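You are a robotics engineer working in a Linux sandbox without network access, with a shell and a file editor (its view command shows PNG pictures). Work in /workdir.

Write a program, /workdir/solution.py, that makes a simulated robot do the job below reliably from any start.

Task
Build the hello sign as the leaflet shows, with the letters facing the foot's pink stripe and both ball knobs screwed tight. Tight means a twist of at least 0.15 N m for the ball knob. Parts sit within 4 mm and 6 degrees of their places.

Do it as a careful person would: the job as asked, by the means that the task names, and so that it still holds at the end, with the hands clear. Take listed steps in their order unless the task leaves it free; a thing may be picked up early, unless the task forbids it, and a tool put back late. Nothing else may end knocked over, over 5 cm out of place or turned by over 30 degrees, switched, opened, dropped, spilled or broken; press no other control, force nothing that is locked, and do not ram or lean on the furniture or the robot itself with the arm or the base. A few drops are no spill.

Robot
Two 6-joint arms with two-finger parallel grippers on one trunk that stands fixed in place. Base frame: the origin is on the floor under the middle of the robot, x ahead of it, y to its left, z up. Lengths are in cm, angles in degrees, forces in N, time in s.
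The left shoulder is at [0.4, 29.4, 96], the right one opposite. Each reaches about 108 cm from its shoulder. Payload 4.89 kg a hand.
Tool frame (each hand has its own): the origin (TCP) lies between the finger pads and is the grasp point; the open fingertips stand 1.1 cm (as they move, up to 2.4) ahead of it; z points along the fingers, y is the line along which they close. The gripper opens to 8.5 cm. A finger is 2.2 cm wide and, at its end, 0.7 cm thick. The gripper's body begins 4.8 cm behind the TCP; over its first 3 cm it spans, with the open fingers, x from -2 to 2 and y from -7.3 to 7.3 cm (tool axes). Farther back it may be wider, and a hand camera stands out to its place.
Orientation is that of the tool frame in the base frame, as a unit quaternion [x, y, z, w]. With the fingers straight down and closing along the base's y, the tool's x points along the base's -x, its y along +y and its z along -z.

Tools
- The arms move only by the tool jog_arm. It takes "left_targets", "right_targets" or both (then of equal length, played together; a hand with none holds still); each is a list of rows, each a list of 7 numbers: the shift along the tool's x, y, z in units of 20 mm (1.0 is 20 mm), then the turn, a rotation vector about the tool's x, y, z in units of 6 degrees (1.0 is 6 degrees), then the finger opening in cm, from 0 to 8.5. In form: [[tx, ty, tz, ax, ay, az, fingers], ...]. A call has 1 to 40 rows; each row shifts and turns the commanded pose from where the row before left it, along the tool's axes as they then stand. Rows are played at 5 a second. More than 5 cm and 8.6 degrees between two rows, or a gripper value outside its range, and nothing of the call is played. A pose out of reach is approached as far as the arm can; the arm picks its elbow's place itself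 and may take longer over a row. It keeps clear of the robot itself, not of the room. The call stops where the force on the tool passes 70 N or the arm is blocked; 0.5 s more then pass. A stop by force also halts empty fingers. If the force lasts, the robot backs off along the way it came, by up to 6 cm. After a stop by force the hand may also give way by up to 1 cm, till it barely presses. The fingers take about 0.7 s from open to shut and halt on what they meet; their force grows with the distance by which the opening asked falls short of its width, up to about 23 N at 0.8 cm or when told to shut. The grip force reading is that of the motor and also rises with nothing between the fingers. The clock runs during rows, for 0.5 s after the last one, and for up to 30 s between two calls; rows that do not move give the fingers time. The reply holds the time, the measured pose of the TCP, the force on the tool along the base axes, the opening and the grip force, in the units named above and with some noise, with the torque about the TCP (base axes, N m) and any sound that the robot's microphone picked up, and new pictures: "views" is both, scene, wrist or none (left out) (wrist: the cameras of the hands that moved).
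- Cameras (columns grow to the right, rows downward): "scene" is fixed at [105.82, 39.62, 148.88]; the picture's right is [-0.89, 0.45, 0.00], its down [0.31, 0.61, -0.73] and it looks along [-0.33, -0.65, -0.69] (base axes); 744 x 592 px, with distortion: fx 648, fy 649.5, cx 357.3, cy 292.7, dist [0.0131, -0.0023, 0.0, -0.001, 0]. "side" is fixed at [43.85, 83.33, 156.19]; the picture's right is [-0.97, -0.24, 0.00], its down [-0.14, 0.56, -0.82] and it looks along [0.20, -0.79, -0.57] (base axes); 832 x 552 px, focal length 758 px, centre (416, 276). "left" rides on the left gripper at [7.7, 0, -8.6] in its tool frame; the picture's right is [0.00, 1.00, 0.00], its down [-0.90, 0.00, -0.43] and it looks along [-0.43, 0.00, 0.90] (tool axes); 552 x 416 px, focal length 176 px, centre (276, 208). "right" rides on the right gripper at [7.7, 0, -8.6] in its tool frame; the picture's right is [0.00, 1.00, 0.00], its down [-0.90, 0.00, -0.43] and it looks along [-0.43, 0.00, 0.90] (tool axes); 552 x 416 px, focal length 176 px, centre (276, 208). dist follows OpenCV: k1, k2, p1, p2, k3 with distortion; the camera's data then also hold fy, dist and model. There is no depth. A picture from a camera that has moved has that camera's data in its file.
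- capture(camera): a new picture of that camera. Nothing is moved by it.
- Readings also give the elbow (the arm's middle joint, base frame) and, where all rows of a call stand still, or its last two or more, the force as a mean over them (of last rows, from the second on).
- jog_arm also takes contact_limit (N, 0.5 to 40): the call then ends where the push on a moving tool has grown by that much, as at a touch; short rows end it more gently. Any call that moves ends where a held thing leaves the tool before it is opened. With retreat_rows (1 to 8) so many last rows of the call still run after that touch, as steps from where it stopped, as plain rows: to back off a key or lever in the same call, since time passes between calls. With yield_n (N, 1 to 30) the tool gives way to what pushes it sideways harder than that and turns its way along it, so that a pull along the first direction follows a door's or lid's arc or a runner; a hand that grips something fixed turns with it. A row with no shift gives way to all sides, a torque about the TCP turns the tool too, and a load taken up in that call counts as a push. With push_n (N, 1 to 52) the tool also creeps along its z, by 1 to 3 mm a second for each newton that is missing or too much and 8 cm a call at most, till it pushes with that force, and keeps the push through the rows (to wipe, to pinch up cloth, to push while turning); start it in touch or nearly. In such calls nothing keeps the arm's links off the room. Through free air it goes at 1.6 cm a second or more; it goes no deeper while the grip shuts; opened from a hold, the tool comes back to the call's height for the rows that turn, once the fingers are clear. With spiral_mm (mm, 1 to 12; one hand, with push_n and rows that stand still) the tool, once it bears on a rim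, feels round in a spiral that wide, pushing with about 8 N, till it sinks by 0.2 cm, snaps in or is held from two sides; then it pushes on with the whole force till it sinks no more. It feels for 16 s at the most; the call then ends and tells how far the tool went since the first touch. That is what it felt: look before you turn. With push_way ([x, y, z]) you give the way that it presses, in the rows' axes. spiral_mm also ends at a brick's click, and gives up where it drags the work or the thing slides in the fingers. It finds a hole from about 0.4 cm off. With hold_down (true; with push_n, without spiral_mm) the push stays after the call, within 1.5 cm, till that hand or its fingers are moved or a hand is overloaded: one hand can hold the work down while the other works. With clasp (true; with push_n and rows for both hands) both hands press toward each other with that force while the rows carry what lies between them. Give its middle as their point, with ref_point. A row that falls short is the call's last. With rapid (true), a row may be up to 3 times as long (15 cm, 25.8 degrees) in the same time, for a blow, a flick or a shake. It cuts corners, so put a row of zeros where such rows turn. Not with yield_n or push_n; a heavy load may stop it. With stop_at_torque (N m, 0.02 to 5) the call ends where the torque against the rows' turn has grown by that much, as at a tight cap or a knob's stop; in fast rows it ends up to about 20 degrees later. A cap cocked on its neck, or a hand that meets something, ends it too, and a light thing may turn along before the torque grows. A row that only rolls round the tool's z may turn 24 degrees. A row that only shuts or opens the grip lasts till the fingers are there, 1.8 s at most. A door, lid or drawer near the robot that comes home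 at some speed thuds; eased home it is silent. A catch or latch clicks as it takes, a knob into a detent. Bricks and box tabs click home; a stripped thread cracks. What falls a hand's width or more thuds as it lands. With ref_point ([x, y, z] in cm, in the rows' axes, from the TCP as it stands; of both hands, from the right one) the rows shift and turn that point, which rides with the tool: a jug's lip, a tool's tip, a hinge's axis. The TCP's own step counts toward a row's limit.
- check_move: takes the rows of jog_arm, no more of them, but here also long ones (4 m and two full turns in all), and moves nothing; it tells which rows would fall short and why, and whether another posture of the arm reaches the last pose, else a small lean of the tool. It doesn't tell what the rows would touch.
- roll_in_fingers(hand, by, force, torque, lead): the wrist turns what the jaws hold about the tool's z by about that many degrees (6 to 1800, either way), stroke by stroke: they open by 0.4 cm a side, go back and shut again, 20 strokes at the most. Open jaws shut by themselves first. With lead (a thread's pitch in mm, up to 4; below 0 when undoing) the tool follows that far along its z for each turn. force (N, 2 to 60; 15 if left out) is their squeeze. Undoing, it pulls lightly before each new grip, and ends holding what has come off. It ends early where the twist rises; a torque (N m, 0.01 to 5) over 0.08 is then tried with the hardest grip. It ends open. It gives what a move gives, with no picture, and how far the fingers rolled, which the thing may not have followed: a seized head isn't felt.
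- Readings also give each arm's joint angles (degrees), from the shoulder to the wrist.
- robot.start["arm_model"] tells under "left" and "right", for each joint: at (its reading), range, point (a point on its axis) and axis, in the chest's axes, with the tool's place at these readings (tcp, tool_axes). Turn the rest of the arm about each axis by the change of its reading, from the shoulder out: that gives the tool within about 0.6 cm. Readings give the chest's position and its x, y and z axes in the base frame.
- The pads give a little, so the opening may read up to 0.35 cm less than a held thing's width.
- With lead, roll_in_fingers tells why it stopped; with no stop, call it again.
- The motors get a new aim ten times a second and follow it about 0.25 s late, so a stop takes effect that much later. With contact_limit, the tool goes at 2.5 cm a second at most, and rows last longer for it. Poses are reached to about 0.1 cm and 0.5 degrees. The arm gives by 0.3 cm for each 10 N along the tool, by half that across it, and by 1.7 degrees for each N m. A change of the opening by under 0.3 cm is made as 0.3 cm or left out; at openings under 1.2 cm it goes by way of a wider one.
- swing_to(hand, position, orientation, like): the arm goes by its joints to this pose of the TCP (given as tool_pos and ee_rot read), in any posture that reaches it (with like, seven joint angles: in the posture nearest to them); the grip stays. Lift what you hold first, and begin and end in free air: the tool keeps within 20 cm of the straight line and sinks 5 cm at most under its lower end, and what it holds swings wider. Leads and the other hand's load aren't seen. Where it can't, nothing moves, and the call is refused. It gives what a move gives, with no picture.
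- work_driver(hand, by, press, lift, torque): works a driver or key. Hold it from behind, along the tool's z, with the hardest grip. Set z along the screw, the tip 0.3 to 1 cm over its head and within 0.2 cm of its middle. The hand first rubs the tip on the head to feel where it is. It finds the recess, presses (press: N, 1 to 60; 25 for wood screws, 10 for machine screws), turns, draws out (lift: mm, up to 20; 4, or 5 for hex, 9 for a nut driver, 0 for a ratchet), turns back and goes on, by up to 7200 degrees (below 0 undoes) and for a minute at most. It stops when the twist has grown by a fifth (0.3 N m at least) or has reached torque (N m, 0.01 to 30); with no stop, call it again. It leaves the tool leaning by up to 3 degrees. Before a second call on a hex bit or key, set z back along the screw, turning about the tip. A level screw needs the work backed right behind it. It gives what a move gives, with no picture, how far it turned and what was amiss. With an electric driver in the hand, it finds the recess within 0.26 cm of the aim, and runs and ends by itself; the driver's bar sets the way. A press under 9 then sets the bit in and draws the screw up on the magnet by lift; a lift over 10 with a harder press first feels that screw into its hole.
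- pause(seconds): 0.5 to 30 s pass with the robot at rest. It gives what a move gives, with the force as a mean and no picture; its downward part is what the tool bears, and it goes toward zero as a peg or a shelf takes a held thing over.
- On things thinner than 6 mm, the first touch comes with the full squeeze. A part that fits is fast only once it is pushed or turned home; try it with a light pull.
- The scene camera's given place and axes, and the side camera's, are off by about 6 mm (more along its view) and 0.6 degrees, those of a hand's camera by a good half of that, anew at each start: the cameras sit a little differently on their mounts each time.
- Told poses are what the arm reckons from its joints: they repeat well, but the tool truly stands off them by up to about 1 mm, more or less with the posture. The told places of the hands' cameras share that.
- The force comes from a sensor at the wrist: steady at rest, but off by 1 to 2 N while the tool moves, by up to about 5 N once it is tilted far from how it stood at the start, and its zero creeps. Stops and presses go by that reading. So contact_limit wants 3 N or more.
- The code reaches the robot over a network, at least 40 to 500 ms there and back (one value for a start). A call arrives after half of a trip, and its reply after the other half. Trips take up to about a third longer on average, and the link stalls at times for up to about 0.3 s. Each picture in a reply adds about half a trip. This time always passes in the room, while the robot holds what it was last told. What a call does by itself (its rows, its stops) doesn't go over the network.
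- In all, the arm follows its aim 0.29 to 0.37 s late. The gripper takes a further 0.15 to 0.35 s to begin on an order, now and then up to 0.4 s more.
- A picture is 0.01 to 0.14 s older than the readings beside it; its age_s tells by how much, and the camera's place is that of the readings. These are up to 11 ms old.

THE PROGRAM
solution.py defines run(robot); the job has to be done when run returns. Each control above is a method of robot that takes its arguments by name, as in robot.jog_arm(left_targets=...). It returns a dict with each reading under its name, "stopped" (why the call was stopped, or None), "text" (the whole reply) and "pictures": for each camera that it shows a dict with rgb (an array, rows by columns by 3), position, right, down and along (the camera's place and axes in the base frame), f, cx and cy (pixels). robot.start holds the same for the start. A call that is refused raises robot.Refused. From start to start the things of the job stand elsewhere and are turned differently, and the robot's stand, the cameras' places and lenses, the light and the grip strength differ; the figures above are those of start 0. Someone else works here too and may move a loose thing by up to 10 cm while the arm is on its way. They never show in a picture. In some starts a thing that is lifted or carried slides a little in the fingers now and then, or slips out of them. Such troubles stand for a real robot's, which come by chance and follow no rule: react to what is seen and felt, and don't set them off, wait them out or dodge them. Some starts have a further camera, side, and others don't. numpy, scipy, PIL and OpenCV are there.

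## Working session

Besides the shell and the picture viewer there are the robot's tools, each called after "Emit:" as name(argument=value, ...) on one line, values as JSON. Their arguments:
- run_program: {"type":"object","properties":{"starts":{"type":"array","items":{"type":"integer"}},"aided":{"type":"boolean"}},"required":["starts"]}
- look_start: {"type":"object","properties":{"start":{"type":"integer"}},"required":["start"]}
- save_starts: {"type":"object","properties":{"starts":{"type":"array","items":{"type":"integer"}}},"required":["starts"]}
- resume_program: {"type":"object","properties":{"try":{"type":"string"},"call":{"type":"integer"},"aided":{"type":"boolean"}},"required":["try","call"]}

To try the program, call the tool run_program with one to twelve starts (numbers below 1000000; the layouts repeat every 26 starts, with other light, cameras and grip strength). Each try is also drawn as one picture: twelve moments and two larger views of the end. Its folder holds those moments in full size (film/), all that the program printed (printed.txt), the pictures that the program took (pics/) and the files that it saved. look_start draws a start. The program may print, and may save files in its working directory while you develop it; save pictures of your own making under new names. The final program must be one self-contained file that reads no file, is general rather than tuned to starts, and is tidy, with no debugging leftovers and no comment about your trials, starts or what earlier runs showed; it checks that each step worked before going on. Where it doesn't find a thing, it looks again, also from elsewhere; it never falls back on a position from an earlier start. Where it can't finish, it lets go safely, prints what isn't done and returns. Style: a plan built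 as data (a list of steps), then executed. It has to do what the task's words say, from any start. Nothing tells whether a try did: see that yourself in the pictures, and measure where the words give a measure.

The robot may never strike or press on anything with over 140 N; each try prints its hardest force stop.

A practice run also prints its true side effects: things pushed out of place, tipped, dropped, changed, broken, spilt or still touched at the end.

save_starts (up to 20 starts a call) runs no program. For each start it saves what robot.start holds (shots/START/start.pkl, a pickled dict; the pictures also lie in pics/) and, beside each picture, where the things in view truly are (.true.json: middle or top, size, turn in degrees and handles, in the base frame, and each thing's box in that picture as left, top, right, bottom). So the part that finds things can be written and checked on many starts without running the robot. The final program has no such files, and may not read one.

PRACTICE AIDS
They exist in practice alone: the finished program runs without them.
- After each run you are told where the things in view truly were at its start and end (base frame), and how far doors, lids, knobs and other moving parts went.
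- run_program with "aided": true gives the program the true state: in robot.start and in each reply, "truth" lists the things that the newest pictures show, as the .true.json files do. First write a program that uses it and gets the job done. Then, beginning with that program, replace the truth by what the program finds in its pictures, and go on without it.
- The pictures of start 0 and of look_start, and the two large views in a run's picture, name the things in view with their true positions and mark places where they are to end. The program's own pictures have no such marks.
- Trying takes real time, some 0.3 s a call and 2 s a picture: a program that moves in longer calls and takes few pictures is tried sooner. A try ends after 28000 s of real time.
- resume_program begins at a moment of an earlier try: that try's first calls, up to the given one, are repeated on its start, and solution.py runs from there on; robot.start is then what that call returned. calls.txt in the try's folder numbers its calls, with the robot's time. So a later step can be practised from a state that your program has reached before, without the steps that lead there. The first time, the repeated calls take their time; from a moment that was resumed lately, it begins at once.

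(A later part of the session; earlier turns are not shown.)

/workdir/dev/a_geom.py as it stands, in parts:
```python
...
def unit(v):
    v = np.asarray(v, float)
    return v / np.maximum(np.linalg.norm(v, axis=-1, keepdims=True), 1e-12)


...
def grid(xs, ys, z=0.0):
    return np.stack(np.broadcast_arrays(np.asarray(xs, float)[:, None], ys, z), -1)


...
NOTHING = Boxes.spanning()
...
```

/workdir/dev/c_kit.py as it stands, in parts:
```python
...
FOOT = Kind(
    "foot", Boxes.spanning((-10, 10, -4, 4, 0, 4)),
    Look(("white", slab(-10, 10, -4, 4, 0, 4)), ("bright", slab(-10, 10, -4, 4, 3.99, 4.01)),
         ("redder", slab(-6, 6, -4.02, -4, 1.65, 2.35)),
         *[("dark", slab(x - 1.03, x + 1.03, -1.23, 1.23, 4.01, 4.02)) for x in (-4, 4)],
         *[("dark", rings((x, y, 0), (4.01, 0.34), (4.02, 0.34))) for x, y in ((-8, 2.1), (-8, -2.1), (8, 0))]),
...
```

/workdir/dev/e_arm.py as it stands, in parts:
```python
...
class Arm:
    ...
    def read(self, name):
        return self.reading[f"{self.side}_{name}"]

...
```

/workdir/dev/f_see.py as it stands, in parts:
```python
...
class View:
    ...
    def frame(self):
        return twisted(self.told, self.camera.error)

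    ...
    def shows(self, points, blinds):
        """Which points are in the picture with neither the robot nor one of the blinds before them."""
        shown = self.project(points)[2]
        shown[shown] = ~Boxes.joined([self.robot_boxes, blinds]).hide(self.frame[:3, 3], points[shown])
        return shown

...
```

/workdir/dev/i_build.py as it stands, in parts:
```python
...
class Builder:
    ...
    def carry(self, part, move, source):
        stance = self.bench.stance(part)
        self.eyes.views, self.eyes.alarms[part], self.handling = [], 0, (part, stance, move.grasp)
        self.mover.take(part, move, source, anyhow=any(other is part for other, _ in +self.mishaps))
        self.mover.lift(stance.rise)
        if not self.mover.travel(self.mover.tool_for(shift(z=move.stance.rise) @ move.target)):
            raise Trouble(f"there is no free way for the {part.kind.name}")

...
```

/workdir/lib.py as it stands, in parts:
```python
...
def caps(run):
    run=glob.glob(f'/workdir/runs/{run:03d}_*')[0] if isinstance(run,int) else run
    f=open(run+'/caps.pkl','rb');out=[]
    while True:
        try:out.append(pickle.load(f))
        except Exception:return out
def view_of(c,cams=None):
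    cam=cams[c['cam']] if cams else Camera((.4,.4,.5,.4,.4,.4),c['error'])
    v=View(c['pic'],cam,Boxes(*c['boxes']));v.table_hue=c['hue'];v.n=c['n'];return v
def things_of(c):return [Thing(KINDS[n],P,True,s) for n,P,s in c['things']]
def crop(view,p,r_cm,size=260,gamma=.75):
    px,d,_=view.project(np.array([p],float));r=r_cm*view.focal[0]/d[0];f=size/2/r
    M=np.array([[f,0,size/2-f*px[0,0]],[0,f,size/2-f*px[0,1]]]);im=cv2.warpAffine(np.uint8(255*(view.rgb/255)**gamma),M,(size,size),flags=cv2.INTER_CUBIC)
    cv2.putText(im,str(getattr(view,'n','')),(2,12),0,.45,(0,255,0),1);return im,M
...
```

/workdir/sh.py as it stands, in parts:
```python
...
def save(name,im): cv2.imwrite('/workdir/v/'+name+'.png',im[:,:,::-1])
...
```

```bash
cd /workdir; python3 lg.py 42 | cut -c1-330; cat v/mock_all.txt | cut -c1-220
```

```text
== uns/042_start1
DOUBT 92 ['knob']
DOUBT 120 ['knob']
PRINT 238 slide in the L: the L does not go home.
PRINT 596 FINAL post 0.05/0/0, post 0.10/1/0, O 0.00/0/0, L 0.00/0/0, L 0.00/1/0, E 0.10/0/0, H 0.10/1/0, rail 0.00/1/0, knob 0.05/0/0, knob 0.10/0/0, heart 0.11/0/0, yellow 0.20/0/0, red 0.09/0/1, purple 0.14/0/2
57:L~ 72:post^ 101:post 128:post~ 142:post 164:O 188:L 212:L~ 227:L 257:L 280:E 303:H 330:rail~ 342:rail 364:knob~ 385:knob 413:knob~ 436:knob 465:red~ 485:purple~ 506:heart 527:yellow 549:red 575:purple
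END 596 1473.6 cpu 135
== ns/042_start14
DOUBT 59 ['L']
REFIT 59 check_bench L False like 149 0.01 moved 0.00 0.0 -> [1.63 2.72 1.26] yaw 7 tilt 90/90
DOUBT 112 ['knob']
DOUBT 340 ['knob']
PRINT 671 FINAL post 0.09/1/0, post 0.11/1/0, O 0.10/0/0, L 0.00/1/0, L 0.10/1/0, E 0.00/1/0, H 0.00/1/180, rail 0.14/1/0, knob 0.05/0/0, knob 0.05/0/0, heart 0.11/1/0, yellow 0.20/0/0, red 0.14/0/1, purple 0.11/0/0
45:E~ 67:L~ 80:post~ 123:post~ 137:H~ 150:post 171:post 192:O 214:knob~ 233:E~ 246:L~ 262:L~ 277:L 299:L 320:E 354:H~ 368:H~ 382:H 401:rail 420:knob~ 440:knob~ 466:knob 494:knob~ 517:knob 545:red~ 565:purple~ 583:heart 605:yellow 626:red 650:purple
END 671 1830.8 cpu 232
== ns/042_start16
DOUBT 159 ['knob']
PRINT 603 FINAL post 0.08/2/0, post 0.07/2/0, O 0.05/0/0, L 0.05/1/0, L 0.05/1/0, E 0.05/1/0, H 0.05/1/180, rail 0.00/1/0, knob 0.05/0/0, knob 0.05/0/0, heart 0.05/0/0, yellow 0.05/0/2, red 0.04/0/0, purple 0.08/0/0
50:L~ 77:H~ 92:post~ 105:post 126:post~ 139:post^ 167:post 187:O~ 201:O 224:L 248:L 271:E 292:H 313:rail 335:knob~ 356:knob~ 377:knob 405:knob~ 426:knob~ 447:knob 472:red~ 492:purple~ 510:heart 538:yellow 560:red 582:purple
END 603 1530.2 cpu 143
== ns/042_start17
DOUBT 117 ['knob']
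DOUBT 168 ['knob']
REFIT 291 sight_held E True like 59 0.88 moved 0.07 0.2 -> [-0.09 -0.12 1.02] yaw 0 tilt 0/1
REFIT 375 sight post None like 8 0.88 moved 0.00 0.0 -> [0. -0. -0.11] yaw -0 tilt 0/0
REFIT 469 sight post None like 16 0.94 moved 0.00 0.0 -> [-0.03 -0.09 -0.11] yaw -0 tilt 0/0
PRINT 565 FINAL post 0.07/0/0, post 0.07/0/0, O 0.04/0/0, L 0.12/180/180, L 0.04/0/0, E 0.04/0/0, H 0.06/0/0, rail 0.14/1/0, knob 0.08/0/0, knob 0.03/0/0, heart 0.15/0/0, yellow 0.30/0/2, red 0.09/0/1, purple 0.14/0/2
61:O~ 76:post^ 98:post 128:post~ 142:post 181:O 206:L~ 220:L~ 236:L 261:L 283:E 304:H 326:rail 347:knob~ 367:knob 394:knob~ 415:knob 440:red~ 460:heart 486:yellow 524:red 545:purple
END 565 1529.3 cpu 149
== uns/042_start9
DOUBT 94 ['knob']
REFIT 219 check_bench L True like 94 0.72 moved 0.08 0.5 -> [0.46 0.95 -0. ] yaw 1 tilt 0/0
REFIT 227 sight_held L True like 63 0.72 moved 0.06 0.3 -> [0.55 0.7 -0.09] yaw 0 tilt 1/1
PRINT 257 slide in the L: the L does not go home.
REFIT 356 check_bench rail False like 124 0.38 moved 0.00 0.0 -> [0.1 0.13 -0. ] yaw 0 tilt 0/0
REFIT 365 check_bench rail False like 123 0.40 moved 0.00 0.0 -> [0.1 0.1 -0. ] yaw 0 tilt 0/0
REFIT 375 check_bench rail False like 122 0.41 moved 0.00 0.0 -> [0.07 0.12 -0. ] yaw 1 tilt 0/0
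PRINT 636 FINAL post 0.06/1/0, post 0.06/2/0, O 0.07/0/0, L 0.04/0/0, L 0.07/1/0, E 0.04/1/0, H 0.04/1/0, rail 0.10/1/0, knob 0.10/0/0, knob 0.07/0/0, heart 0.11/2/0, yellow 0.20/0/0, red 0.15/0/1, purple 0.09/0/0
54:post^ 74:post 100:post^ 120:post 145:O~ 159:O 181:L 205:L~ 219:L 272:L 295:E 316:H~ 332:H 375:rail~ 388:rail 411:knob~ 431:knob 459:knob~ 481:knob~ 503:knob 528:red~ 548:heart 571:yellow 595:red 619:purple
END 636 1708.1 cpu 154
0 44s calls 384 rows 2642 pics 107 DRAG post~ post post~ post O L L~ L E~ E H rail knob~ knob knob~ knob red^ heart~ heart yellow red purple 
1 39s calls 373 rows 2630 pics 103 L^ post~ post post~ post O L L~ L E H rail~ rail knob~ knob knob~ knob red^ heart yellow red purple 
2 49s calls 350 rows 2449 pics 101 post~ post post O L L E H rail~ rail knob~ knob~ knob knob~ knob red^ heart yellow red purple 
3 43s calls 351 rows 2368 pics 99 post~ post post~ post O L L~ L E H rail knob~ knob knob~ knob red^ heart yellow red purple 
4 53s calls 401 rows 2774 pics 109 foot post~ post~ post post~ post O L L~ L E H rail knob~ knob knob~ knob red^ purple^ heart yellow red purple 
5 49s calls 330 rows 2350 pics 99 post post~ post O L L E H rail knob~ knob knob~ knob~ knob heart~ heart yellow red purple 
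6 41s calls 382 rows 2589 pics 105 L^ post~ post post~ post O~ O L L E~ E H rail knob~ knob knob~ knob red^ heart yellow red purple 
7 52s calls 356 rows 2307 pics 101 foot post~ post post~ post O L L E H rail knob~ knob knob~ knob red^ heart yellow red purple 
8 61s calls 431 rows 2873 pics 119 foot L^ post~ post post~ post O L L~ L E~ E DRAG H~ H DRAG rail~ rail knob~ knob knob~ knob red^ purple^ heart yellow red purple 
9 47s calls 382 rows 2524 pics 107 post~ post post~ post O~ O L L~ L E H~ H rail~ rail knob~ knob knob~ knob red^ heart yellow red purple 
10 49s calls 416 rows 2846 pics 111 post~ post~ post post~ post O~ O~ O L L~ L E~ E H rail DRAG knob~ knob knob~ knob red^ heart yellow red purple 
11 50s calls 352 rows 2417 pics 101 post~ post post~ post O L L E H rail knob~ knob~ knob knob~ knob red^ heart yellow red purple 
12 59s calls 405 rows 2732 pics 115 post~ post post~ post O~ O L L~ L E H rail knob~ knob~ knob knob~ knob~ knob red^ purple^ heart yellow red purple 
13 38s calls 383 rows 2603 pics 103 post~ post post~ post O~ O L L E H~ H rail~ rail knob~ knob knob~ knob red^ heart yellow red purple 
14 157s calls 475 rows 3149 pics 123 E^ L^ post^ DRAG post^ H^ post post O knob^ E^ L~ L~ L L E H~ H~ H rail knob~ knob~ knob knob red^ purple^ heart yellow red purple 
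15 41s calls 355 rows 2373 pics 101 L^ post~ post post~ post O L L E H~ H rail knob~ knob knob~ knob heart~ heart yellow red purple 
16 61s calls 407 rows 2690 pics 111 L^ DRAG H^ post~ post post~ post O~ O L L E H~ H rail knob~ knob knob~ knob~ knob red^ heart yellow red purple 
17 43s calls 371 rows 2471 pics 103 O^ post~ post post~ post O L~ L~ L L E H rail knob~ knob knob~ knob red^ heart yellow red purple 
18 62s calls 325 rows 2262 pics 95 post post~ post O~ O L L E H rail knob~ knob~ knob knob~ knob heart yellow red purple 
19 56s calls 369 rows 2505 pics 103 post~ post post~ post O~ O L L E H rail~ rail knob~ knob~ knob knob~ knob red^ heart yellow red purple 
20 37s calls 370 rows 2573 pics 101 L^ post~ post post~ post O L L E H~ H rail knob~ knob knob~ knob red^ heart yellow red purple 
21 66s calls 342 rows 2334 pics 101 post post~ post O L L E H rail knob~ knob~ knob knob~ knob~ knob heart~ heart yellow red purple 
22 73s calls 368 rows 2490 pics 109 knob^ post post~ post O L L E H rail~ rail knob~ knob~ knob knob~ knob~ knob heart~ heart yellow red purple 
23 56s calls 394 rows 2605 pics 107 E^ post~ post post~ post O L L~ L E H rail knob~ knob knob~ knob~ knob red^ heart yellow red purple 
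24 47s calls 391 rows 2740 pics 107 DRAG H^ post~ post~ post DRAG post~ post O L L E H rail knob~ knob knob~ knob red^ heart yellow red purple 
25 46s calls 371 rows 2499 pics 103 L^ DRAG rail^ post~ post post~ post O L L E H rail knob~ knob knob~ knob red^ heart yellow red purple 
```

```bash
cd /workdir && cat > ends.py <<'E'
exec(open('lib.py').read())
# ends.py RUN : the sign in the last pictures of each logged run
ims=[]
for d in sorted(glob.glob(f'runs/{int(sys.argv[1]):03d}_start*')):
    C=caps(d);F=[t for t in things_of(C[-1]) if t.kind is FOOT][0].pose;p=carry(F,[(0,0,13)])[0]
    def worth(c):
        v=view_of(c);s=unit(v.frame[:3,3]-p);pts=carry(F,[(0,-1.5,z) for z in (5,9,13,17,21)])
        return v.shows(pts,NOTHING).sum()*(abs(s@F[:3,1])+.1*(s@F[:3,1]<0))
    late=[c for c in C if sum(s for n,P,s in c['things'] if 'letter' in n)==5]
    c=max(late,key=worth);v=view_of(c);im=crop(v,p,17,320)[0];side='front' if (v.frame[:3,3]-p)@F[:3,1]<0 else 'back'
    cv2.putText(im,d[5:]+' '+side,(40,12),0,.45,(0,255,0),1);ims.append(im)
sh.save('a',sh.grid(ims,5))
E
python3 ends.py 42
```

```text
(no output)
```

View /workdir/v/a.png

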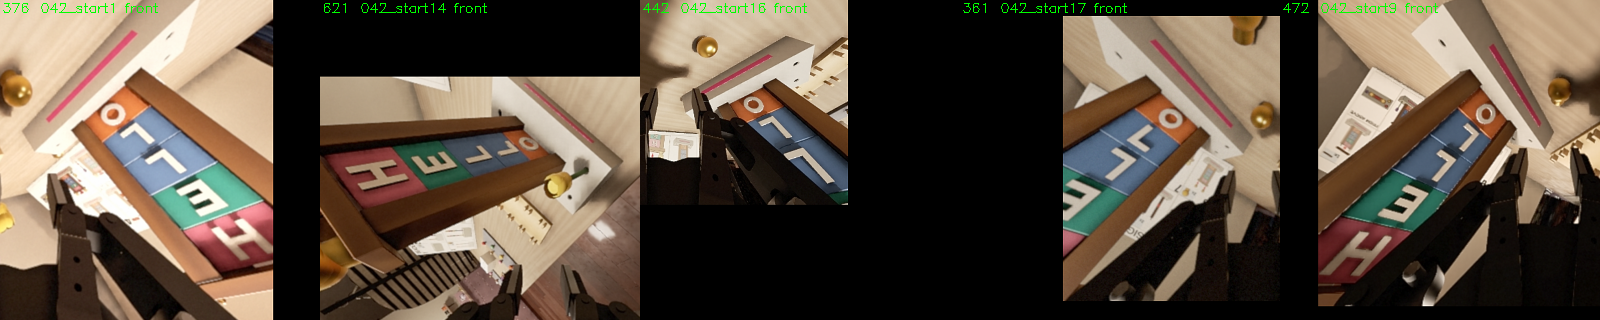

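```bash
cd /workdir && ls && wc -l dev/*.py && python3 lg.py 42_17 195 262
```

```text
__pycache__
cases.py
dev
drops.py
e1.py
ed.py
ends.py
hops.py
k0.py
knobs.py
lg.py
lib.py
mk.sh
mkcases.py
mkd.sh
mkr.py
mock.py
par.sh
pics
runs
sh.py
shots
solution.py
st2f.py
start0
stuck.py
t1.py
t10.py
t11.py
t12.py
t13.py
t14.py
t15.py
t2.py
t20.py
t21.py
t22.py
t23.py
t24.py
t25.py
t26.py
t27.py
t3.py
t30.py
t31.py
t32.py
t33.py
t34.py
t35.py
t36.py
t3p.py
t4.py
t40.py
t41.py
t42.py
t43.py
t44.py
t45.py
t46.py
t47.py
t48.py
t49.py
t5.py
t50.py
t51.py
t52.py
t53.py
t54.py
t55.py
t6.py
t60.py
t61.py
t62.py
t63.py
t64.py
t7.py
t8.py
t9.py
tr.py
v
   183 dev/a_geom.py
    96 dev/b_arm.py
   260 dev/c_kit.py
   290 dev/d_plan.py
    86 dev/e_arm.py
   441 dev/f_see.py
   210 dev/g_bench.py
   181 dev/h_eyes.py
   451 dev/i_build.py
    24 dev/x1.py
    15 dev/x10.py
    22 dev/x11.py
    38 dev/x2.py
    26 dev/x3.py
    19 dev/x4.py
    27 dev/x5.py
    18 dev/x6.py
    13 dev/x7.py
     9 dev/x8.py
     5 dev/x9.py
    60 dev/x_base.py
    99 dev/x_lab.py
    88 dev/x_log.py
    15 dev/x_resume.py
    34 dev/x_t1.py
    30 dev/x_t2.py
    30 dev/x_t2b.py
    26 dev/x_t3.py
    21 dev/x_t4.py
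    28 dev/x_truth.py
  2845 total
== ns/042_start17
195 stay<grip<release<put<build_in 3 479.3 [80.0, -20.43, 92.84] [0.5, -0.3, 0.0] 2.6
196 line<release<put<build_in<do 3 480.8 [80.03, -20.45, 97.39] [0.7, -0.1, -1.2] 2.6
197 follow<go<look<look_at 3 482.7 [79.96, -20.46, 99.35] [0.4, -0.5, -1.0] 2.6
198 follow<go<look<look_at 5 484.6 [79.29, -18.99, 107.71] [0.4, 0.2, -0.7] 2.6
199 follow<go<look<look_at 7 486.9 [71.62, -15.0, 99.72] [0.9, 0.4, -0.7] 2.6
200 follow<go<look<look_at 9 489.6 [69.39, -21.14, 83.44] [-0.4, 0.0, -1.2] 2.6
201 capture right capture<look
REFIT 201 confirm O True like 69 0.95 moved 0.10 0.1 | [-0.03 -0. 0. ] yaw 0 tilt 0/0 -> [-0.01 -0.09 -0.03] yaw 0 tilt 0/0
STEP 201 slide in the L t 489.6 cpu 122
202 stay<grip<approach<reach_for 3 493.4 [69.39, -21.14, 83.44] [-0.1, 0.5, -1.2] 8.48
203 follow<go<travel<approach<reach_for 6 495.6 [66.59, -18.38, 92.15] [0.1, -0.1, -0.7] 8.48
204 follow<go<travel<approach<reach_for 21 500.7 [82.63, 1.77, 80.18] [0.1, -0.3, -0.4] 8.48
205 capture right capture<glance
206 capture scene capture<glance
REFIT 206 check_bench L True like 96 0.98 moved 0.11 1.0 | [-0.06 0.01 -0.2 ] yaw 180 tilt 90/90 -> [0.02 -0.06 -0.2 ] yaw -179 tilt 90/90
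CARRY 206 L table cost 22.0 g 93 7.4 slants 15 15 wider 0.0 to [73.54 -44.38 74.75]
207 line<take<carry 3 {cl: 8} 503.9 [83.81, 1.76, 75.95] [0.2, 0.2, -0.3] 8.48
208 stay<grip<take<carry 3 506.5 [83.81, 1.73, 75.92] [0.0, 0.2, -0.3] 7.43
209 line<lift<carry 1 507.6 [83.8, 1.75, 77.89] [0.0, 0.6, -0.9] 7.43
210 follow<go<travel<carry 12 511.2 [74.34, -1.19, 104.45] [0.9, -0.4, -1.0] 7.43
211 follow<go<travel<carry 17 515.5 [79.47, -29.01, 106.78] [1.3, 0.9, -0.4] 7.43
212 follow<go<travel<carry 14 519.1 [73.59, -44.26, 76.99] [2.4, 0.5, -1.2] 7.43
213 line<lower<set_down<put<bring 4 {cl: 3.5} 520.8 [73.67, -44.31, 76.28] [1.7, 0.4, 1.1] 7.43 stopped in row 4 TOUCH
214 stay<grip<release<set_down<put 3 523.0 [73.66, -44.31, 76.28] [1.8, 0.2, 0.7] 8.53
215 line<release<set_down<put<bring 3 524.5 [74.65, -43.73, 80.6] [1.2, 0.5, -0.2] 8.53
216 stay<grip<approach<reach_for 3 526.3 [74.66, -43.74, 80.6] [1.3, 0.6, -0.2] 8.53
217 follow<go<travel<approach<reach_for 4 528.1 [76.16, -42.97, 82.01] [1.8, 1.4, -0.8] 8.53
218 follow<go<travel<approach<reach_for 5 530.0 [76.45, -42.59, 79.34] [2.7, 0.9, -1.1] 8.53
219 capture right capture<glance
220 capture scene capture<glance
REFIT 220 check_bench L True like 77 0.97 moved 0.29 1.0 | [0.04 0.02 -0.05] yaw -180 tilt 90/90 -> [-0.22 -0.11 -0.05] yaw -179 tilt 90/90
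CARRY 220 L table cost 11.7 g 97 7.4 slants 45 45 wider 0.0 to [71.54 -10.38 75.9 ]
221 line<take<carry 3 {cl: 8} 533.3 [73.53, -44.47, 76.12] [3.5, 0.7, -1.4] 8.53
222 stay<grip<take<carry 3 535.3 [73.56, -44.47, 76.16] [2.2, 0.3, 1.5] 7.43
223 line<lift<carry 1 536.4 [73.56, -44.45, 77.11] [2.9, 0.7, -1.7] 7.43
224 follow<go<travel<carry 6 538.7 [75.43, -42.16, 82.87] [1.7, 1.0, -1.3] 7.43
225 follow<go<travel<carry 6 540.8 [74.43, -38.8, 88.7] [1.2, -0.4, -1.6] 7.43
226 follow<go<travel<carry 6 542.8 [69.53, -33.83, 96.26] [0.0, -0.9, -1.0] 7.43
227 follow<go<travel<carry 9 545.5 [63.86, -17.14, 100.73] [-0.6, -0.6, -0.9] 7.43
228 follow<go<travel<carry 11 548.5 [70.82, -11.56, 77.21] [0.2, -0.8, -0.3] 7.43
229 line<lower<set_down<put<bring 5 {cl: 3.5} 550.4 [70.85, -11.54, 76.44] [0.3, -0.2, -0.1] 7.43 stopped in row 5 TOUCH
230 stay<grip<release<set_down<put 3 552.4 [70.84, -11.53, 76.45] [0.1, -0.5, -1.2] 8.53
231 line<release<set_down<put<bring 3 553.9 [69.29, -14.33, 79.67] [0.7, 0.0, -1.4] 8.53
232 stay<grip<approach<reach_for 3 556.1 [69.3, -14.33, 79.68] [1.1, -0.1, -1.4] 2.6
233 follow<go<travel<approach<reach_for 7 558.5 [65.42, -9.15, 92.19] [-0.2, -0.4, -0.4] 2.6
234 follow<go<travel<approach<reach_for 17 562.7 [71.6, -10.24, 82.38] [-0.7, 0.3, 0.2] 2.6
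235 capture right capture<glance
236 capture scene capture<glance
REFIT 236 check_bench L True like 114 0.86 moved 0.09 0.6 | [0.09 0.01 -0. ] yaw -180 tilt 0/180 -> [0. 0. -0.] yaw -179 tilt 0/180
CARRY 236 L last cost 1.1 g 9 1.4 slants 0 0 wider 0.0 to [80.06 -20.54 90.7 ]
237 line<take<carry 3 {cl: 8} 566.0 [71.54, -10.31, 77.98] [1.2, 0.0, -0.4] 2.6
238 stay<grip<take<carry 3 568.0 [71.53, -10.3, 77.97] [0.9, 0.2, -0.2] 1.4
239 line<lift<carry 1 569.1 [71.52, -10.32, 78.93] [-0.1, 0.4, -0.4] 1.4
240 follow<go<travel<carry 8 571.8 [72.83, -10.37, 95.95] [1.3, 0.6, -1.0] 1.4
241 follow<go<travel<carry 7 574.0 [73.59, -13.73, 109.11] [0.9, 0.4, -0.8] 1.4
242 follow<go<travel<carry 18 578.6 [80.99, -21.05, 104.79] [0.5, 0.6, -0.8] 1.4
243 follow<go<travel<carry 3 580.1 [79.97, -20.45, 102.0] [1.4, 0.7, -0.2] 1.4
244 capture right capture<sight_held
245 capture scene capture<sight_held
REFIT 245 sight_held L True like 64 0.77 moved 0.06 0.3 | [-0.03 -0.04 0.07] yaw 180 tilt 0/180 -> [-0.03 0.01 0.1 ] yaw 180 tilt 1/180
REFIT 245 sight foot True like 399 0.80 moved 0.02 0.1 | [-0.04 -0.04 0. ] yaw 0 tilt 0/0 -> [-0.05 -0.03 0. ] yaw 0 tilt 0/0
REFIT 245 sight post True like 81 0.65 moved 0.01 0.2 | [0. -0.01 -0.11] yaw 0 tilt 0/0 -> [0.03 -0.02 -0.11] yaw -0 tilt 0/0
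REFIT 245 sight post True like 78 0.75 moved 0.01 0.2 | [0.01 -0.02 -0.18] yaw 1 tilt 0/0 -> [0. -0.06 -0.18] yaw 1 tilt 0/0
246 feel_in<enter<put<build_in<do 2 582.0 [79.89, -20.58, 101.62] [1.2, -0.1, -1.1] 1.4
247 line<lower<feel_in<enter<put 10 {cl: 3} 584.9 [80.02, -20.57, 100.24] [0.6, 0.0, -0.2] 1.4
248 line<lower<put<build_in<do 16 {cl: 5} 588.9 [79.85, -20.53, 92.52] [1.1, 0.6, -0.9] 1.4
249 stay<grip<release<put<build_in 3 590.8 [79.85, -20.53, 92.52] [0.9, 0.6, -0.7] 2.6
250 line<release<put<build_in<do 3 592.2 [79.86, -20.47, 97.03] [0.9, -0.4, -1.2] 2.6
251 follow<go<look<look_at 3 594.0 [79.85, -20.19, 98.78] [1.1, 0.1, -0.5] 2.6
252 follow<go<look<look_at 5 595.8 [77.32, -20.28, 106.07] [0.6, 0.3, -0.9] 2.6
253 follow<go<look<look_at 7 598.1 [75.87, -7.01, 101.68] [0.6, -0.4, -0.4] 2.6
254 follow<go<look<look_at 7 600.4 [74.83, -9.94, 87.49] [0.4, -0.5, -0.3] 2.6
255 follow<go<look<look_at 3 601.9 [74.35, -10.7, 86.1] [0.0, 0.7, -0.4] 2.6
256 capture right capture<look
REFIT 256 confirm L True like 62 0.55 moved 0.10 0.2 | [0.06 0.01 0. ] yaw -180 tilt 0/180 -> [0.12 -0.02 -0.07] yaw -180 tilt 0/180
STEP 256 slide in the L t 601.9 cpu 126
257 stay<grip<approach<reach_for 3 603.6 [74.35, -10.71, 86.1] [0.1, 0.9, -0.4] 2.6
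258 follow<go<travel<approach<reach_for 8 606.2 [75.63, -2.98, 84.64] [0.6, -0.1, -0.8] 2.6
259 follow<go<travel<approach<reach_for 4 607.9 [75.14, -0.26, 83.48] [1.6, -0.5, -0.5] 2.6
260 capture right capture<glance
261 capture scene capture<glance
REFIT 261 check_bench L True like 95 0.84 moved 0.04 0.0 | [-0.05 -0.07 0.01] yaw 1 tilt 1/0 -> [-0.08 -0.08 0.01] yaw 1 tilt 1/0
CARRY 261 L last cost 1.7 g 9 1.4 slants 1 0 wider 0.0 to [80.05 -20.53 90.5 ]
262 line<take<carry 3 {cl: 8} 611.1 [75.3, -0.38, 78.9] [0.1, -0.8, 0.3] 2.6
```

```bash
cd /workdir && cat dev/i_build.py
```

```text
# ---------------------------------------------------------------- the plan

POST_TOP = 23.1     # above the table


@dataclass(eq=False)
class Step:
    """An action of the builder. To build a part in, it brings it from `depth` above to its `seat` in the foot's frame."""
    title: str
    action: str
    kind: Kind = None
    seat: np.ndarray = None
    depth: float = 0.0


def make_plan():
    """The leaflet's steps, with what has to be done before and after them. The foot's stripe is on its -y side."""
    ends = [("left", -1), ("right", 1)]
    tiles = zip((TILE_O, TILE_L, TILE_L, TILE_E, TILE_H), 5.9 + 3.8 * np.arange(5))
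    holes = [(YELLOW_TULIP, -8, -2.1), (RED_TULIP, -8, 2.1), (PURPLE_TULIP, 8, 0)]
    return [
        Step("find the parts", "survey"),
        Step("have the foot within reach", "set_foot"),
        Step("lay out the parts that the sign would cut off", "lay_out"),
        *[Step(f"plug in the {name} post", "build_in", POST, shift(4 * end, 0, 0.6) @ turn(Z, 90 + 90 * end), 3.4)
          for name, end in ends],
        *[Step(f"slide in the {kind.name}", "build_in", kind, shift(z=z), POST_TOP + 1.9 - z) for kind, z in tiles],
        Step("put on the top rail", "build_in", RAIL, shift(z=23.7), 2.2),
        *[Step(f"screw on the {name} knob", "build_in", KNOB, shift(4.35 * end, 0, 26.2), 1.0) for name, end in ends],
        Step("plug in the heart", "build_in", HEART, shift(z=23.2), 1.1),
        *[Step(f"plug in the {kind.name}", "build_in", kind, shift(x, y, 0.6), 3.4) for kind, x, y in holes],
        Step("draw the hand back", "withdraw")]


# ---------------------------------------------------------------- building

HOPS = np.array([   # along the hand camera's line of sight, across it, and the turn
    (0, 0, 0), (0.2, 0, 0), (-0.2, 0, 0), (0, 0, 2.2), (0, 0, -2.2), *(0.2 * turn(Z, [60, 240, 120, 300])[:, :3, 0]),
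    (0, 0, 4.4), (0, 0, -4.4), *(0.4 * turn(Z, np.arange(12) * 150)[:, :3, 0])])
GENTLE_ROUNDS = ((5, 3), (19, 4))                   # hops after each look, and the push that ends one (N)
FIRM_ROUNDS = ((1, 3), (3, 8), (5, 8), (19, 6))
IN_HAND = (0.25, 0.04, 0.25, 0.4, 3.0, 0.4)     # how far a held part may be off, in the tool's axes
IN_SOCKET = (0.02, 0.02, 0.002, 0.7, 0.7, 1.0)
SLIGHTLY = (0.3, 0.3, 0.002, 0.02, 0.02, 4.0)
SEATED = (0.2, 0.2, 0.4, 1.0, 1.0, 2.0)
GUIDED = 1.4        # what is in this deep slides home by itself
TIGHT = 0.22        # N m


@dataclass
class Errand:
    """A part that is to go to one of its `goals`.

    With `then`, the obstacles of a later time, it is only put aside for now, away from the things of `keep_off`.
    """
    part: Thing
    goals: callable
    then: Boxes = None
    keep_off: tuple = ()


class Builder:
    """Carries out a plan with one arm; the other one waits out of the way."""

    def __init__(self, robot, plan):
        arms = [Arm(robot, side) for side in ("left", "right")]
        self.bench = Bench(find_table(first_views(robot, arms)))
        middle = self.bench.place(*WORK_MIDDLE)
        self.arm, self.other_arm = sorted(arms, key=lambda arm: np.linalg.norm(arm.linkage.base - middle))
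        self.mover = Mover(self.arm, self.bench)
        self.planner, self.eyes = self.mover.planner, Eyes(self.mover)
        self.todo = list(plan)
        self.part_for = {}                      # by step
        self.handling = None                    # the part last reached for, its stance then, and the grasp
        self.mishaps = collections.Counter()    # by part and grasp
        self.doubts = collections.Counter()     # by part: how often it looked wrong in the fingers

    @property
    def foot(self):
        return self.bench.of(FOOT)[0]

    @property
    def steps(self):
        """The steps still to come in which a part is built in."""
        return [step for step in self.todo if step.kind]

    def step_of(self, part):
        return next(step for step in self.steps if self.part_for[step] is part)

    def goals(self, step, foot=None):
        """The stances in which a step's part may be let go. A tile slides down the rest of its grooves by itself."""
        foot = self.foot.pose if foot is None else foot
        return [Stance(foot @ shift(z=height) @ step.seat, step.depth - height + 1, 0.15 * height, self.foot,
                       2 if step.kind is KNOB else 65) for height in np.arange(0, max(step.depth - 3.8, 0.5))]

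    def future(self, step, foot=None):
        """The obstacles as they will be at a step, leaving out the parts that are loose now."""
        foot = self.foot.pose if foot is None else foot
        built = [s.kind.boxes.at(foot @ s.seat) for s in self.steps[:self.steps.index(step)]]
        return Boxes.joined([self.bench.obstacles(self.foot, *self.bench.loose()), FOOT.boxes.at(foot), *built])

    # ---- getting ready

    def survey(self, _):
        self.bench.idle_arm = self.arm.boxes
        Mover(self.other_arm, self.bench).park()
        self.bench.idle_arm = self.other_arm.boxes
        self.eyes.survey()
        self.eyes.catch_up()
        for kind in (POST, KNOB):   # of two like steps, the one farther from the arm comes first
            first = next(n for n, step in enumerate(self.todo) if step.kind is kind)
            self.todo[first:first + 2] = sorted(self.todo[first:first + 2], key=lambda step: -np.linalg.norm(
                (self.foot.pose @ step.seat)[:3, 3] - self.arm.linkage.base))
        self.share_out()

    def share_out(self):
        """Gives each step its part; of two like parts, the one that is easier to have for it."""
        for kind in PARTS:
            steps, parts = [step for step in self.steps if step.kind is kind], self.bench.of(kind)
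            if len(parts) > 1:
                parts = min(itertools.permutations(parts), key=lambda order: sum(map(self.effort, order, steps)))
            self.part_for.update(zip(steps, parts))

    def effort(self, part, step):
        """The cost of building a part in from where it is, as the sign will be at a step."""
        moves = self.planner.moves(part.kind, self.bench.stance(part), self.goals(step), lambda: self.stopovers(part),
                                   self.future(step))
        return moves[0].cost if moves else 1000

    def within_reach(self, step, foot):
        prices = self.planner.prices(step.kind, self.goals(step, foot), self.future(step, foot).grown(0.1))[0]
        return np.isfinite(prices).any()

    def set_foot(self, _):
        """Leaves the foot where it is if the hand gets at all its seats there, else moves it as little as will do."""
        foot = self.foot
        hardest = sorted(self.steps, key=lambda step: self.within_reach(step, foot.pose))
        if self.within_reach(hardest[0], foot.pose):
            return
        changes = [(x, y, angle) for x in range(-4, 5) for y in range(-4, 5) for angle in (0, -10, 10, -20, 20)
                   if 0 < np.hypot(x, y) <= 4]
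        poses = np.array([shift(x, y) @ foot.pose @ turn(Z, angle) for x, y, angle in changes])
        rooms = [clearance(poses[:, None] @ FOOT.boxes.frames, FOOT.boxes.halves, self.bench.blinds(foot, *without), 1) > 0.5
                 for without in ([], self.bench.loose())]
        costs = np.linalg.norm(np.array(changes) * (1, 1, 0.1), axis=1) + 3 * ~rooms[0]
        for frame in poses[rooms[1]][np.argsort(costs[rooms[1]])]:
            outward = 0.7 * unit((frame[:3, 3] - self.arm.linkage.base) * (1, 1, 0))
            if all(self.within_reach(step, pose(outward) @ frame) for step in hardest):
                return self.move_foot(frame)

    def move_foot(self, frame):
        for part in self.bench.loose():
            if Thing(FOOT, frame).room(part.boxes) < 0.5:
                self.put_aside(part, [self.foot])
        self.put(self.foot, self.bring(self.foot, lambda: [Stance(frame)]))
        self.eyes.examine(self.foot)
        self.share_out()

    def lay_out(self, _):
        for step in self.steps:
            with contextlib.suppress(Blocked):
                for _ in range(3):
                    if self.effort(self.part_for[step], step) < 1000:
                        break
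                    self.put_aside(self.part_for[step])

    # ---- moving parts

    def stopovers(self, part, keep_off=(), without=()):
        """Where a part can be left for a while: on the table, a post in a socket or the holder, a tulip in the block."""
        others = Boxes.joined([self.bench.blinds(part, *without), *(thing.boxes.grown(5) for thing in keep_off)])
        (block,), (holder,), holes, beds = self.bench.of(BLOCK), self.bench.of(HOLDER), [], []
        if part.kind is POST:
            holes = [Stance(self.foot.pose @ step.seat @ half, 4.4, 1.0, self.foot)
                     for step in self.steps if step.kind is POST for half in HALF_TURN]
            beds = [Stance(holder.pose @ half @ shift(z=1) @ rest, 2.3, 1.0) for half in HALF_TURN for rest in LYING_POST]
        if part.kind in TULIPS:
            holes = [Stance(block.pose @ shift(x, 0, 0.6), 3.6, 1.0, block) for x in BLOCK_HOLES]
        return [*self.bench.stopovers(part.kind, others, self.arm.linkage.base),
                *(hole for hole in holes if others.distances(hole.pose[:3, 3] + 10 * Z).min() > 1),
                *(bed for bed in beds if Thing(POST, shift(z=1) @ bed.pose).room(others) > 0.8)]

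    def moves(self, errand, *without):
        """The next moves of an errand, the best first; as they would be without some other parts."""
        part = errand.part
        moves = self.planner.moves(
            part.kind, self.bench.stance(part), errand.goals(), lambda: self.stopovers(part, errand.keep_off, without),
            self.bench.obstacles(part, *without), errand.then)
        return sorted(moves, key=lambda move: move.cost + 2 * self.mishaps[part, move.grasp])

    def put_aside(self, part, keep_off=()):
        """Sets a part down on a free place, from which it can be taken when its step comes."""
        step = self.step_of(part)
        later = [self.part_for[s] for s in self.steps[self.steps.index(step) + 1:]]
        then = Boxes.joined([self.future(step), *(thing.boxes for thing in later if thing not in keep_off)])
        self.put(part, self.pick_up(Errand(part, lambda: self.goals(step), then, keep_off)))

    def bring(self, part, goals):
        """Brings a part above one of its goals, setting it down and taking it anew where one grasp will not do."""
        for _ in range(6):
            move = self.pick_up(Errand(part, goals))
            if move.last:
                return move
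            self.put(part, move)
        raise Trouble(f"the {part.kind.name} does not come to lie so that it can be built in")

    def pick_up(self, errand):
        """Takes a part and carries it above the place where it is to go next."""
        part, cleared = errand.part, []
        for _ in range(10):
            self.eyes.catch_up()
            move = next((move for move in self.moves(errand)[:8] if self.reach_for(part, move)), None)
            if move:
                planned, believed = inverse(part.pose) @ move.source, part.pose
                if self.check_bench(part) and apart(part.pose, believed)[0] < 0.7:
                    self.carry(part, move, part.pose @ planned)
                    return move
            elif not (self.drag(errand, True) or self.clear_way(errand, cleared, self.moves)
                      or self.drag(errand, False) or self.clear_way(errand, cleared, self.drags)):
                raise Blocked(f"the hand cannot get at the {part.kind.name}")
        raise Trouble(f"the {part.kind.name} cannot be taken")

    def reach_for(self, part, move):
        grasps = part.kind.grasps
        return self.mover.approach(move.source @ grasps.tools[move.grasp], grasps.widths[move.grasp] + PLAY + move.wider)

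    def check_bench(self, part):
        """A last look before a grasp corrects the part's pose. Tells whether things are still where they were."""
        views = self.eyes.glance()
        if self.eyes.refit(part, views, SLIGHTLY, least=0.3 if self.bench.stance(part).host else 0.6) is False:
            self.eyes.doubt(part, views)
        return all(thing.sure or thing.kind is LEAFLET for thing in self.bench.things)

    def carry(self, part, move, source):
        stance = self.bench.stance(part)
        self.eyes.views, self.eyes.alarms[part], self.handling = [], 0, (part, stance, move.grasp)
        self.mover.take(part, move, source, anyhow=any(other is part for other, _ in +self.mishaps))
        self.mover.lift(stance.rise)
        if not self.mover.travel(self.mover.tool_for(shift(z=move.stance.rise) @ move.target)):
            raise Trouble(f"there is no free way for the {part.kind.name}")

    def clear_way(self, errand, cleared, options):
        """Puts aside one of the parts that leave an errand no options, if there are any."""
        part = errand.part
        others = sorted((thing for thing in self.bench.loose() if thing not in (part, *errand.keep_off, *cleared)),
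                        key=lambda thing: -thing.room(part.boxes, 100))
        if len(errand.keep_off) > 4 or not options(errand, *others):
            return False
        blockers = others
        for thing in others:
            fewer = [blocker for blocker in blockers if blocker is not thing]
            blockers = fewer if options(errand, *fewer) else blockers
        wanted = Thing(part.kind, options(errand, *blockers)[0].target)
        for blocker in reversed(blockers):
            with contextlib.suppress(Blocked):
                self.put_aside(blocker, [*errand.keep_off, part, wanted])
                cleared.append(blocker)
                return True
        return False

    def drags(self, errand, *without):
        """The best drags for an errand's part; as they would be without some other parts."""
        part = errand.part
        if part.kind not in PARTS or self.bench.stance(part).host:
            return []
        drags = self.planner.drags(part.kind, part.pose, self.bench.free_shifts(part, *without),
                                   self.bench.obstacles(part, *without), self.bench.place(*WORK_MIDDLE))
        return list(itertools.islice(drags, 4))

    def drag(self, errand, all_the_way):
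        """Slides a part with a fingertip to where it is easier to take; `all_the_way`, only to where it can be taken."""
        part, frame = errand.part, errand.part.pose
        for drag in self.drags(errand):
            part.pose = drag.target
            enough = not all_the_way or self.moves(errand)
            part.pose = frame
            if enough and self.mover.approach(drag.tool, 0):
                self.eyes.views, part.pose, part.sure = [], drag.target, False
                self.mover.drag(drag.tool, drag.stroke)
                return True
        return False

    def put(self, part, move):
        """Lets the held part down, onto the table or into its host, and lets go of it."""
        host, depth = move.stance.host, move.stance.rise - 1
        if host is None:
            if part.kind is POST and move.target[2, 2] > 0.9:
                self.sight_held(part)
            part.sure = self.mover.set_down(move.target) and part.kind not in (KNOB, HEART, *TULIPS)   # these roll or tip
        else:
            target = inverse(host.pose) @ move.target
            self.enter(part, host, shift(z=depth) @ target, min(0.55 * depth, 0.8))
            if part.kind is KNOB:
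                return self.screw(part, host.pose @ target)
            if self.mover.lower(shift(z=-0.1) @ host.pose @ target, 0.5, 5) > max(0.4, depth - GUIDED):
                raise Trouble(f"the {part.kind.name} does not go home")
            part.pose = host.pose @ target
            self.mover.release()
        self.handling = None

    # ---- building parts in

    def build_in(self, step):
        """Brings a step's part into its seat, unless it is in that already, and sees that it sits there."""
        part = self.part_for[step]
        if part.kind is KNOB and self.sits(part, step, 1.2):
            self.screw_anew(part, step)
        elif not self.sits(part, step):
            self.put(part, self.bring(part, lambda: self.goals(step)))
        if not self.sits(part, step):
            raise Trouble(f"the {part.kind.name} is not seen in its place")
        part.seated = True

    def sits(self, part, step, within=0.6):
        """Whether a part that was let go in its seat, or right above that, is seen in it."""
        seat = self.foot.pose @ step.seat
        if np.linalg.norm((seat - part.pose)[:2, 3]) > 1 or differ(part.kind, part.pose, seat):
            return False
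        part.pose = min(seat @ part.kind.alike, key=lambda like: apart(like, part.pose)[1])
        part.sure = self.eyes.confirm(part, SEATED) and apart(part.pose, seat)[0] < within
        return part.sure

    def post_tops(self):
        """The foot's frame, shifted and turned as the tops of the posts have it."""
        tops = np.array([(inverse(self.foot.pose) @ post.pose @ (0, 0, 22.5, 1))[:2] for post in self.bench.of(POST)])
        left, right = tops[tops[:, 0].argsort()]
        return self.foot.pose @ shift(*tops.mean(0)) @ turn(Z, heading(right - left))

    def sight_held(self, part):
        """Sees how the part sits in the fingers. Gives the views taken."""
        views = [self.eyes.capture(), self.eyes.capture("scene")]
        self.eyes.views, tool = [], self.arm.tool
        part.pose = tool @ self.mover.hold
        held_right = self.eyes.refit(part, views, IN_HAND, tool, (10, 6, 4, 2.5, 2))
        self.mover.hold = inverse(tool) @ part.pose
        if held_right is False and self.doubts[part] < 2:
            self.doubts[part] += 1
            raise Trouble(f"the {part.kind.name} does not sit in the fingers as it should")
        return views

    def sight(self, part, host, on_posts):
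        """Sees how the part sits in the fingers, and how that stands which is to take it."""
        views = self.sight_held(part)
        if self.eyes.refit(host, views, SLIGHTLY) is False:
            host.sure = False
            raise Trouble(f"the {host.kind.name} is not where it was")
        for post in self.bench.of(POST) if on_posts else ():
            self.eyes.refit(post, views, IN_SOCKET, post.pose @ shift(z=1.7))

    def enter(self, part, host, mouth, probe):
        """Brings the part `probe` deep into the mouth of its seat: by sight, and where that is not enough by feel."""
        on_posts = mouth[2, 3] > POST_TOP
        hops = HOPS[HOPS[:, 2] == 0] if len(part.kind.alike) > 2 else HOPS
        for count, push in FIRM_ROUNDS if part.kind is POST else GENTLE_ROUNDS:
            self.sight(part, host, on_posts)
            found = self.mover.feel_in((self.post_tops() if on_posts else host.pose) @ mouth, probe, hops, count, push)
            if found is not None:
                self.mover.hold = self.mover.hold @ inverse(found) @ host.pose @ mouth
                return
        raise Trouble(f"the {part.kind.name} does not find its way in")

    def screw(self, knob, seat):
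        """Turns a knob that has caught its stud till it is tight, with the hand kept over its seat."""
        knob.pose, self.handling = seat, None
        try:
            for _ in range(6):
                stopped = self.arm.call("roll_in_fingers", hand=self.arm.side, by=720, force=15, lead=1.0, torque=TIGHT)
                self.mover.check_hold()
                if "torque asked for" in stopped:
                    return
                self.arm.opening = self.arm.gap
                self.arm.line(shift(*(seat - self.arm.tool)[:2, 3]) @ self.arm.tool)
            raise Trouble("the knob does not come tight")
        finally:
            self.mover.release()

    def screw_anew(self, knob, step):
        """Takes hold of a knob that is on its stud, and screws it tight."""
        (seat,) = self.goals(step)
        (costs,), (poses,), _ = self.planner.prices(KNOB, [seat], self.bench.obstacles(knob))
        move = Move(costs.min(), costs.argmin(), poses[costs.argmin()], 0.0, seat, seat.pose, True)
        if not (np.isfinite(move.cost) and self.reach_for(knob, move)):
            raise Trouble("the hand cannot get at the knob")
        self.mover.take(knob, move, move.source)
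        self.screw(knob, seat.pose)

    def withdraw(self, _=None):
        self.mover.park()

    # ---- when things go wrong

    def do(self, step, attempts=6):
        """Does a step; after trouble it frees the hand and tries again."""
        for attempt in range(1, attempts + 1):
            try:
                self.free_hand()
                return getattr(self, step.action)(step)
            except Trouble as trouble:
                print(f"Trouble while trying to {step.title}: {trouble}.")
                if attempt == attempts:
                    raise

    def free_hand(self):
        """Draws back from a part that was being handled; if that is still held, sets it down on a free place."""
        if self.handling is None:
            return
        (part, origin, grasp), mover = self.handling, self.mover
        self.mishaps[part, grasp] += 1
        self.eyes.views, part.sure = [], False
        if mover.part:
            part.pose = self.arm.tool @ mover.hold
        if not mover.holding:
            mover.part = self.handling = None
            self.arm.grip(max(self.arm.opening, self.arm.gap + PLAY / 2))
            self.arm.line(self.arm.tool @ shift(z=-RUN_IN), contact_limit=15)
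            return
        mover.lift(self.bench.stance(part).rise)
        obstacles, here = self.bench.obstacles(part), part.pose[:2, 3]
        held = Grasps(inverse(mover.hold)[None], part.kind.grasps.widths[[grasp]], np.zeros(1))
        stances = [stance for stance in self.stopovers(part)
                   if np.linalg.norm(stance.pose[:2, 3] - here) > (1.5 if stance.host else 6)]
        moves = []
        if stances:
            costs, poses, _ = self.planner.prices(part.kind, stances, obstacles, grasps=held)
            moves = [Move(cost + 5 * bool(stance.host), grasp, None, 0, stance, target, False)
                     for cost, stance, target in zip(costs[:, 0], stances, poses[:, 0]) if np.isfinite(cost)]
        for move in [*sorted(moves, key=lambda move: move.cost)[:4], Move(0, grasp, None, 0, origin, origin.pose, False)]:
            if mover.travel(mover.tool_for(shift(z=move.stance.rise) @ move.target)):
                self.put(part, move)
                part.sure = False
                return
        raise Trouble(f"there is no place for the {part.kind.name}")

    def give_up(self):
        """Sets down what is held and draws the hand back."""
        for action in (self.free_hand, self.mover.let_go, self.withdraw):
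            with contextlib.suppress(Trouble):
                action()


def run(robot):
    builder = Builder(robot, make_plan())
    try:
        while builder.todo:
            builder.do(builder.todo[0])
            builder.todo.pop(0)
    except Trouble:
        builder.give_up()
        print("Not done:", "; ".join(step.title for step in builder.todo))
```

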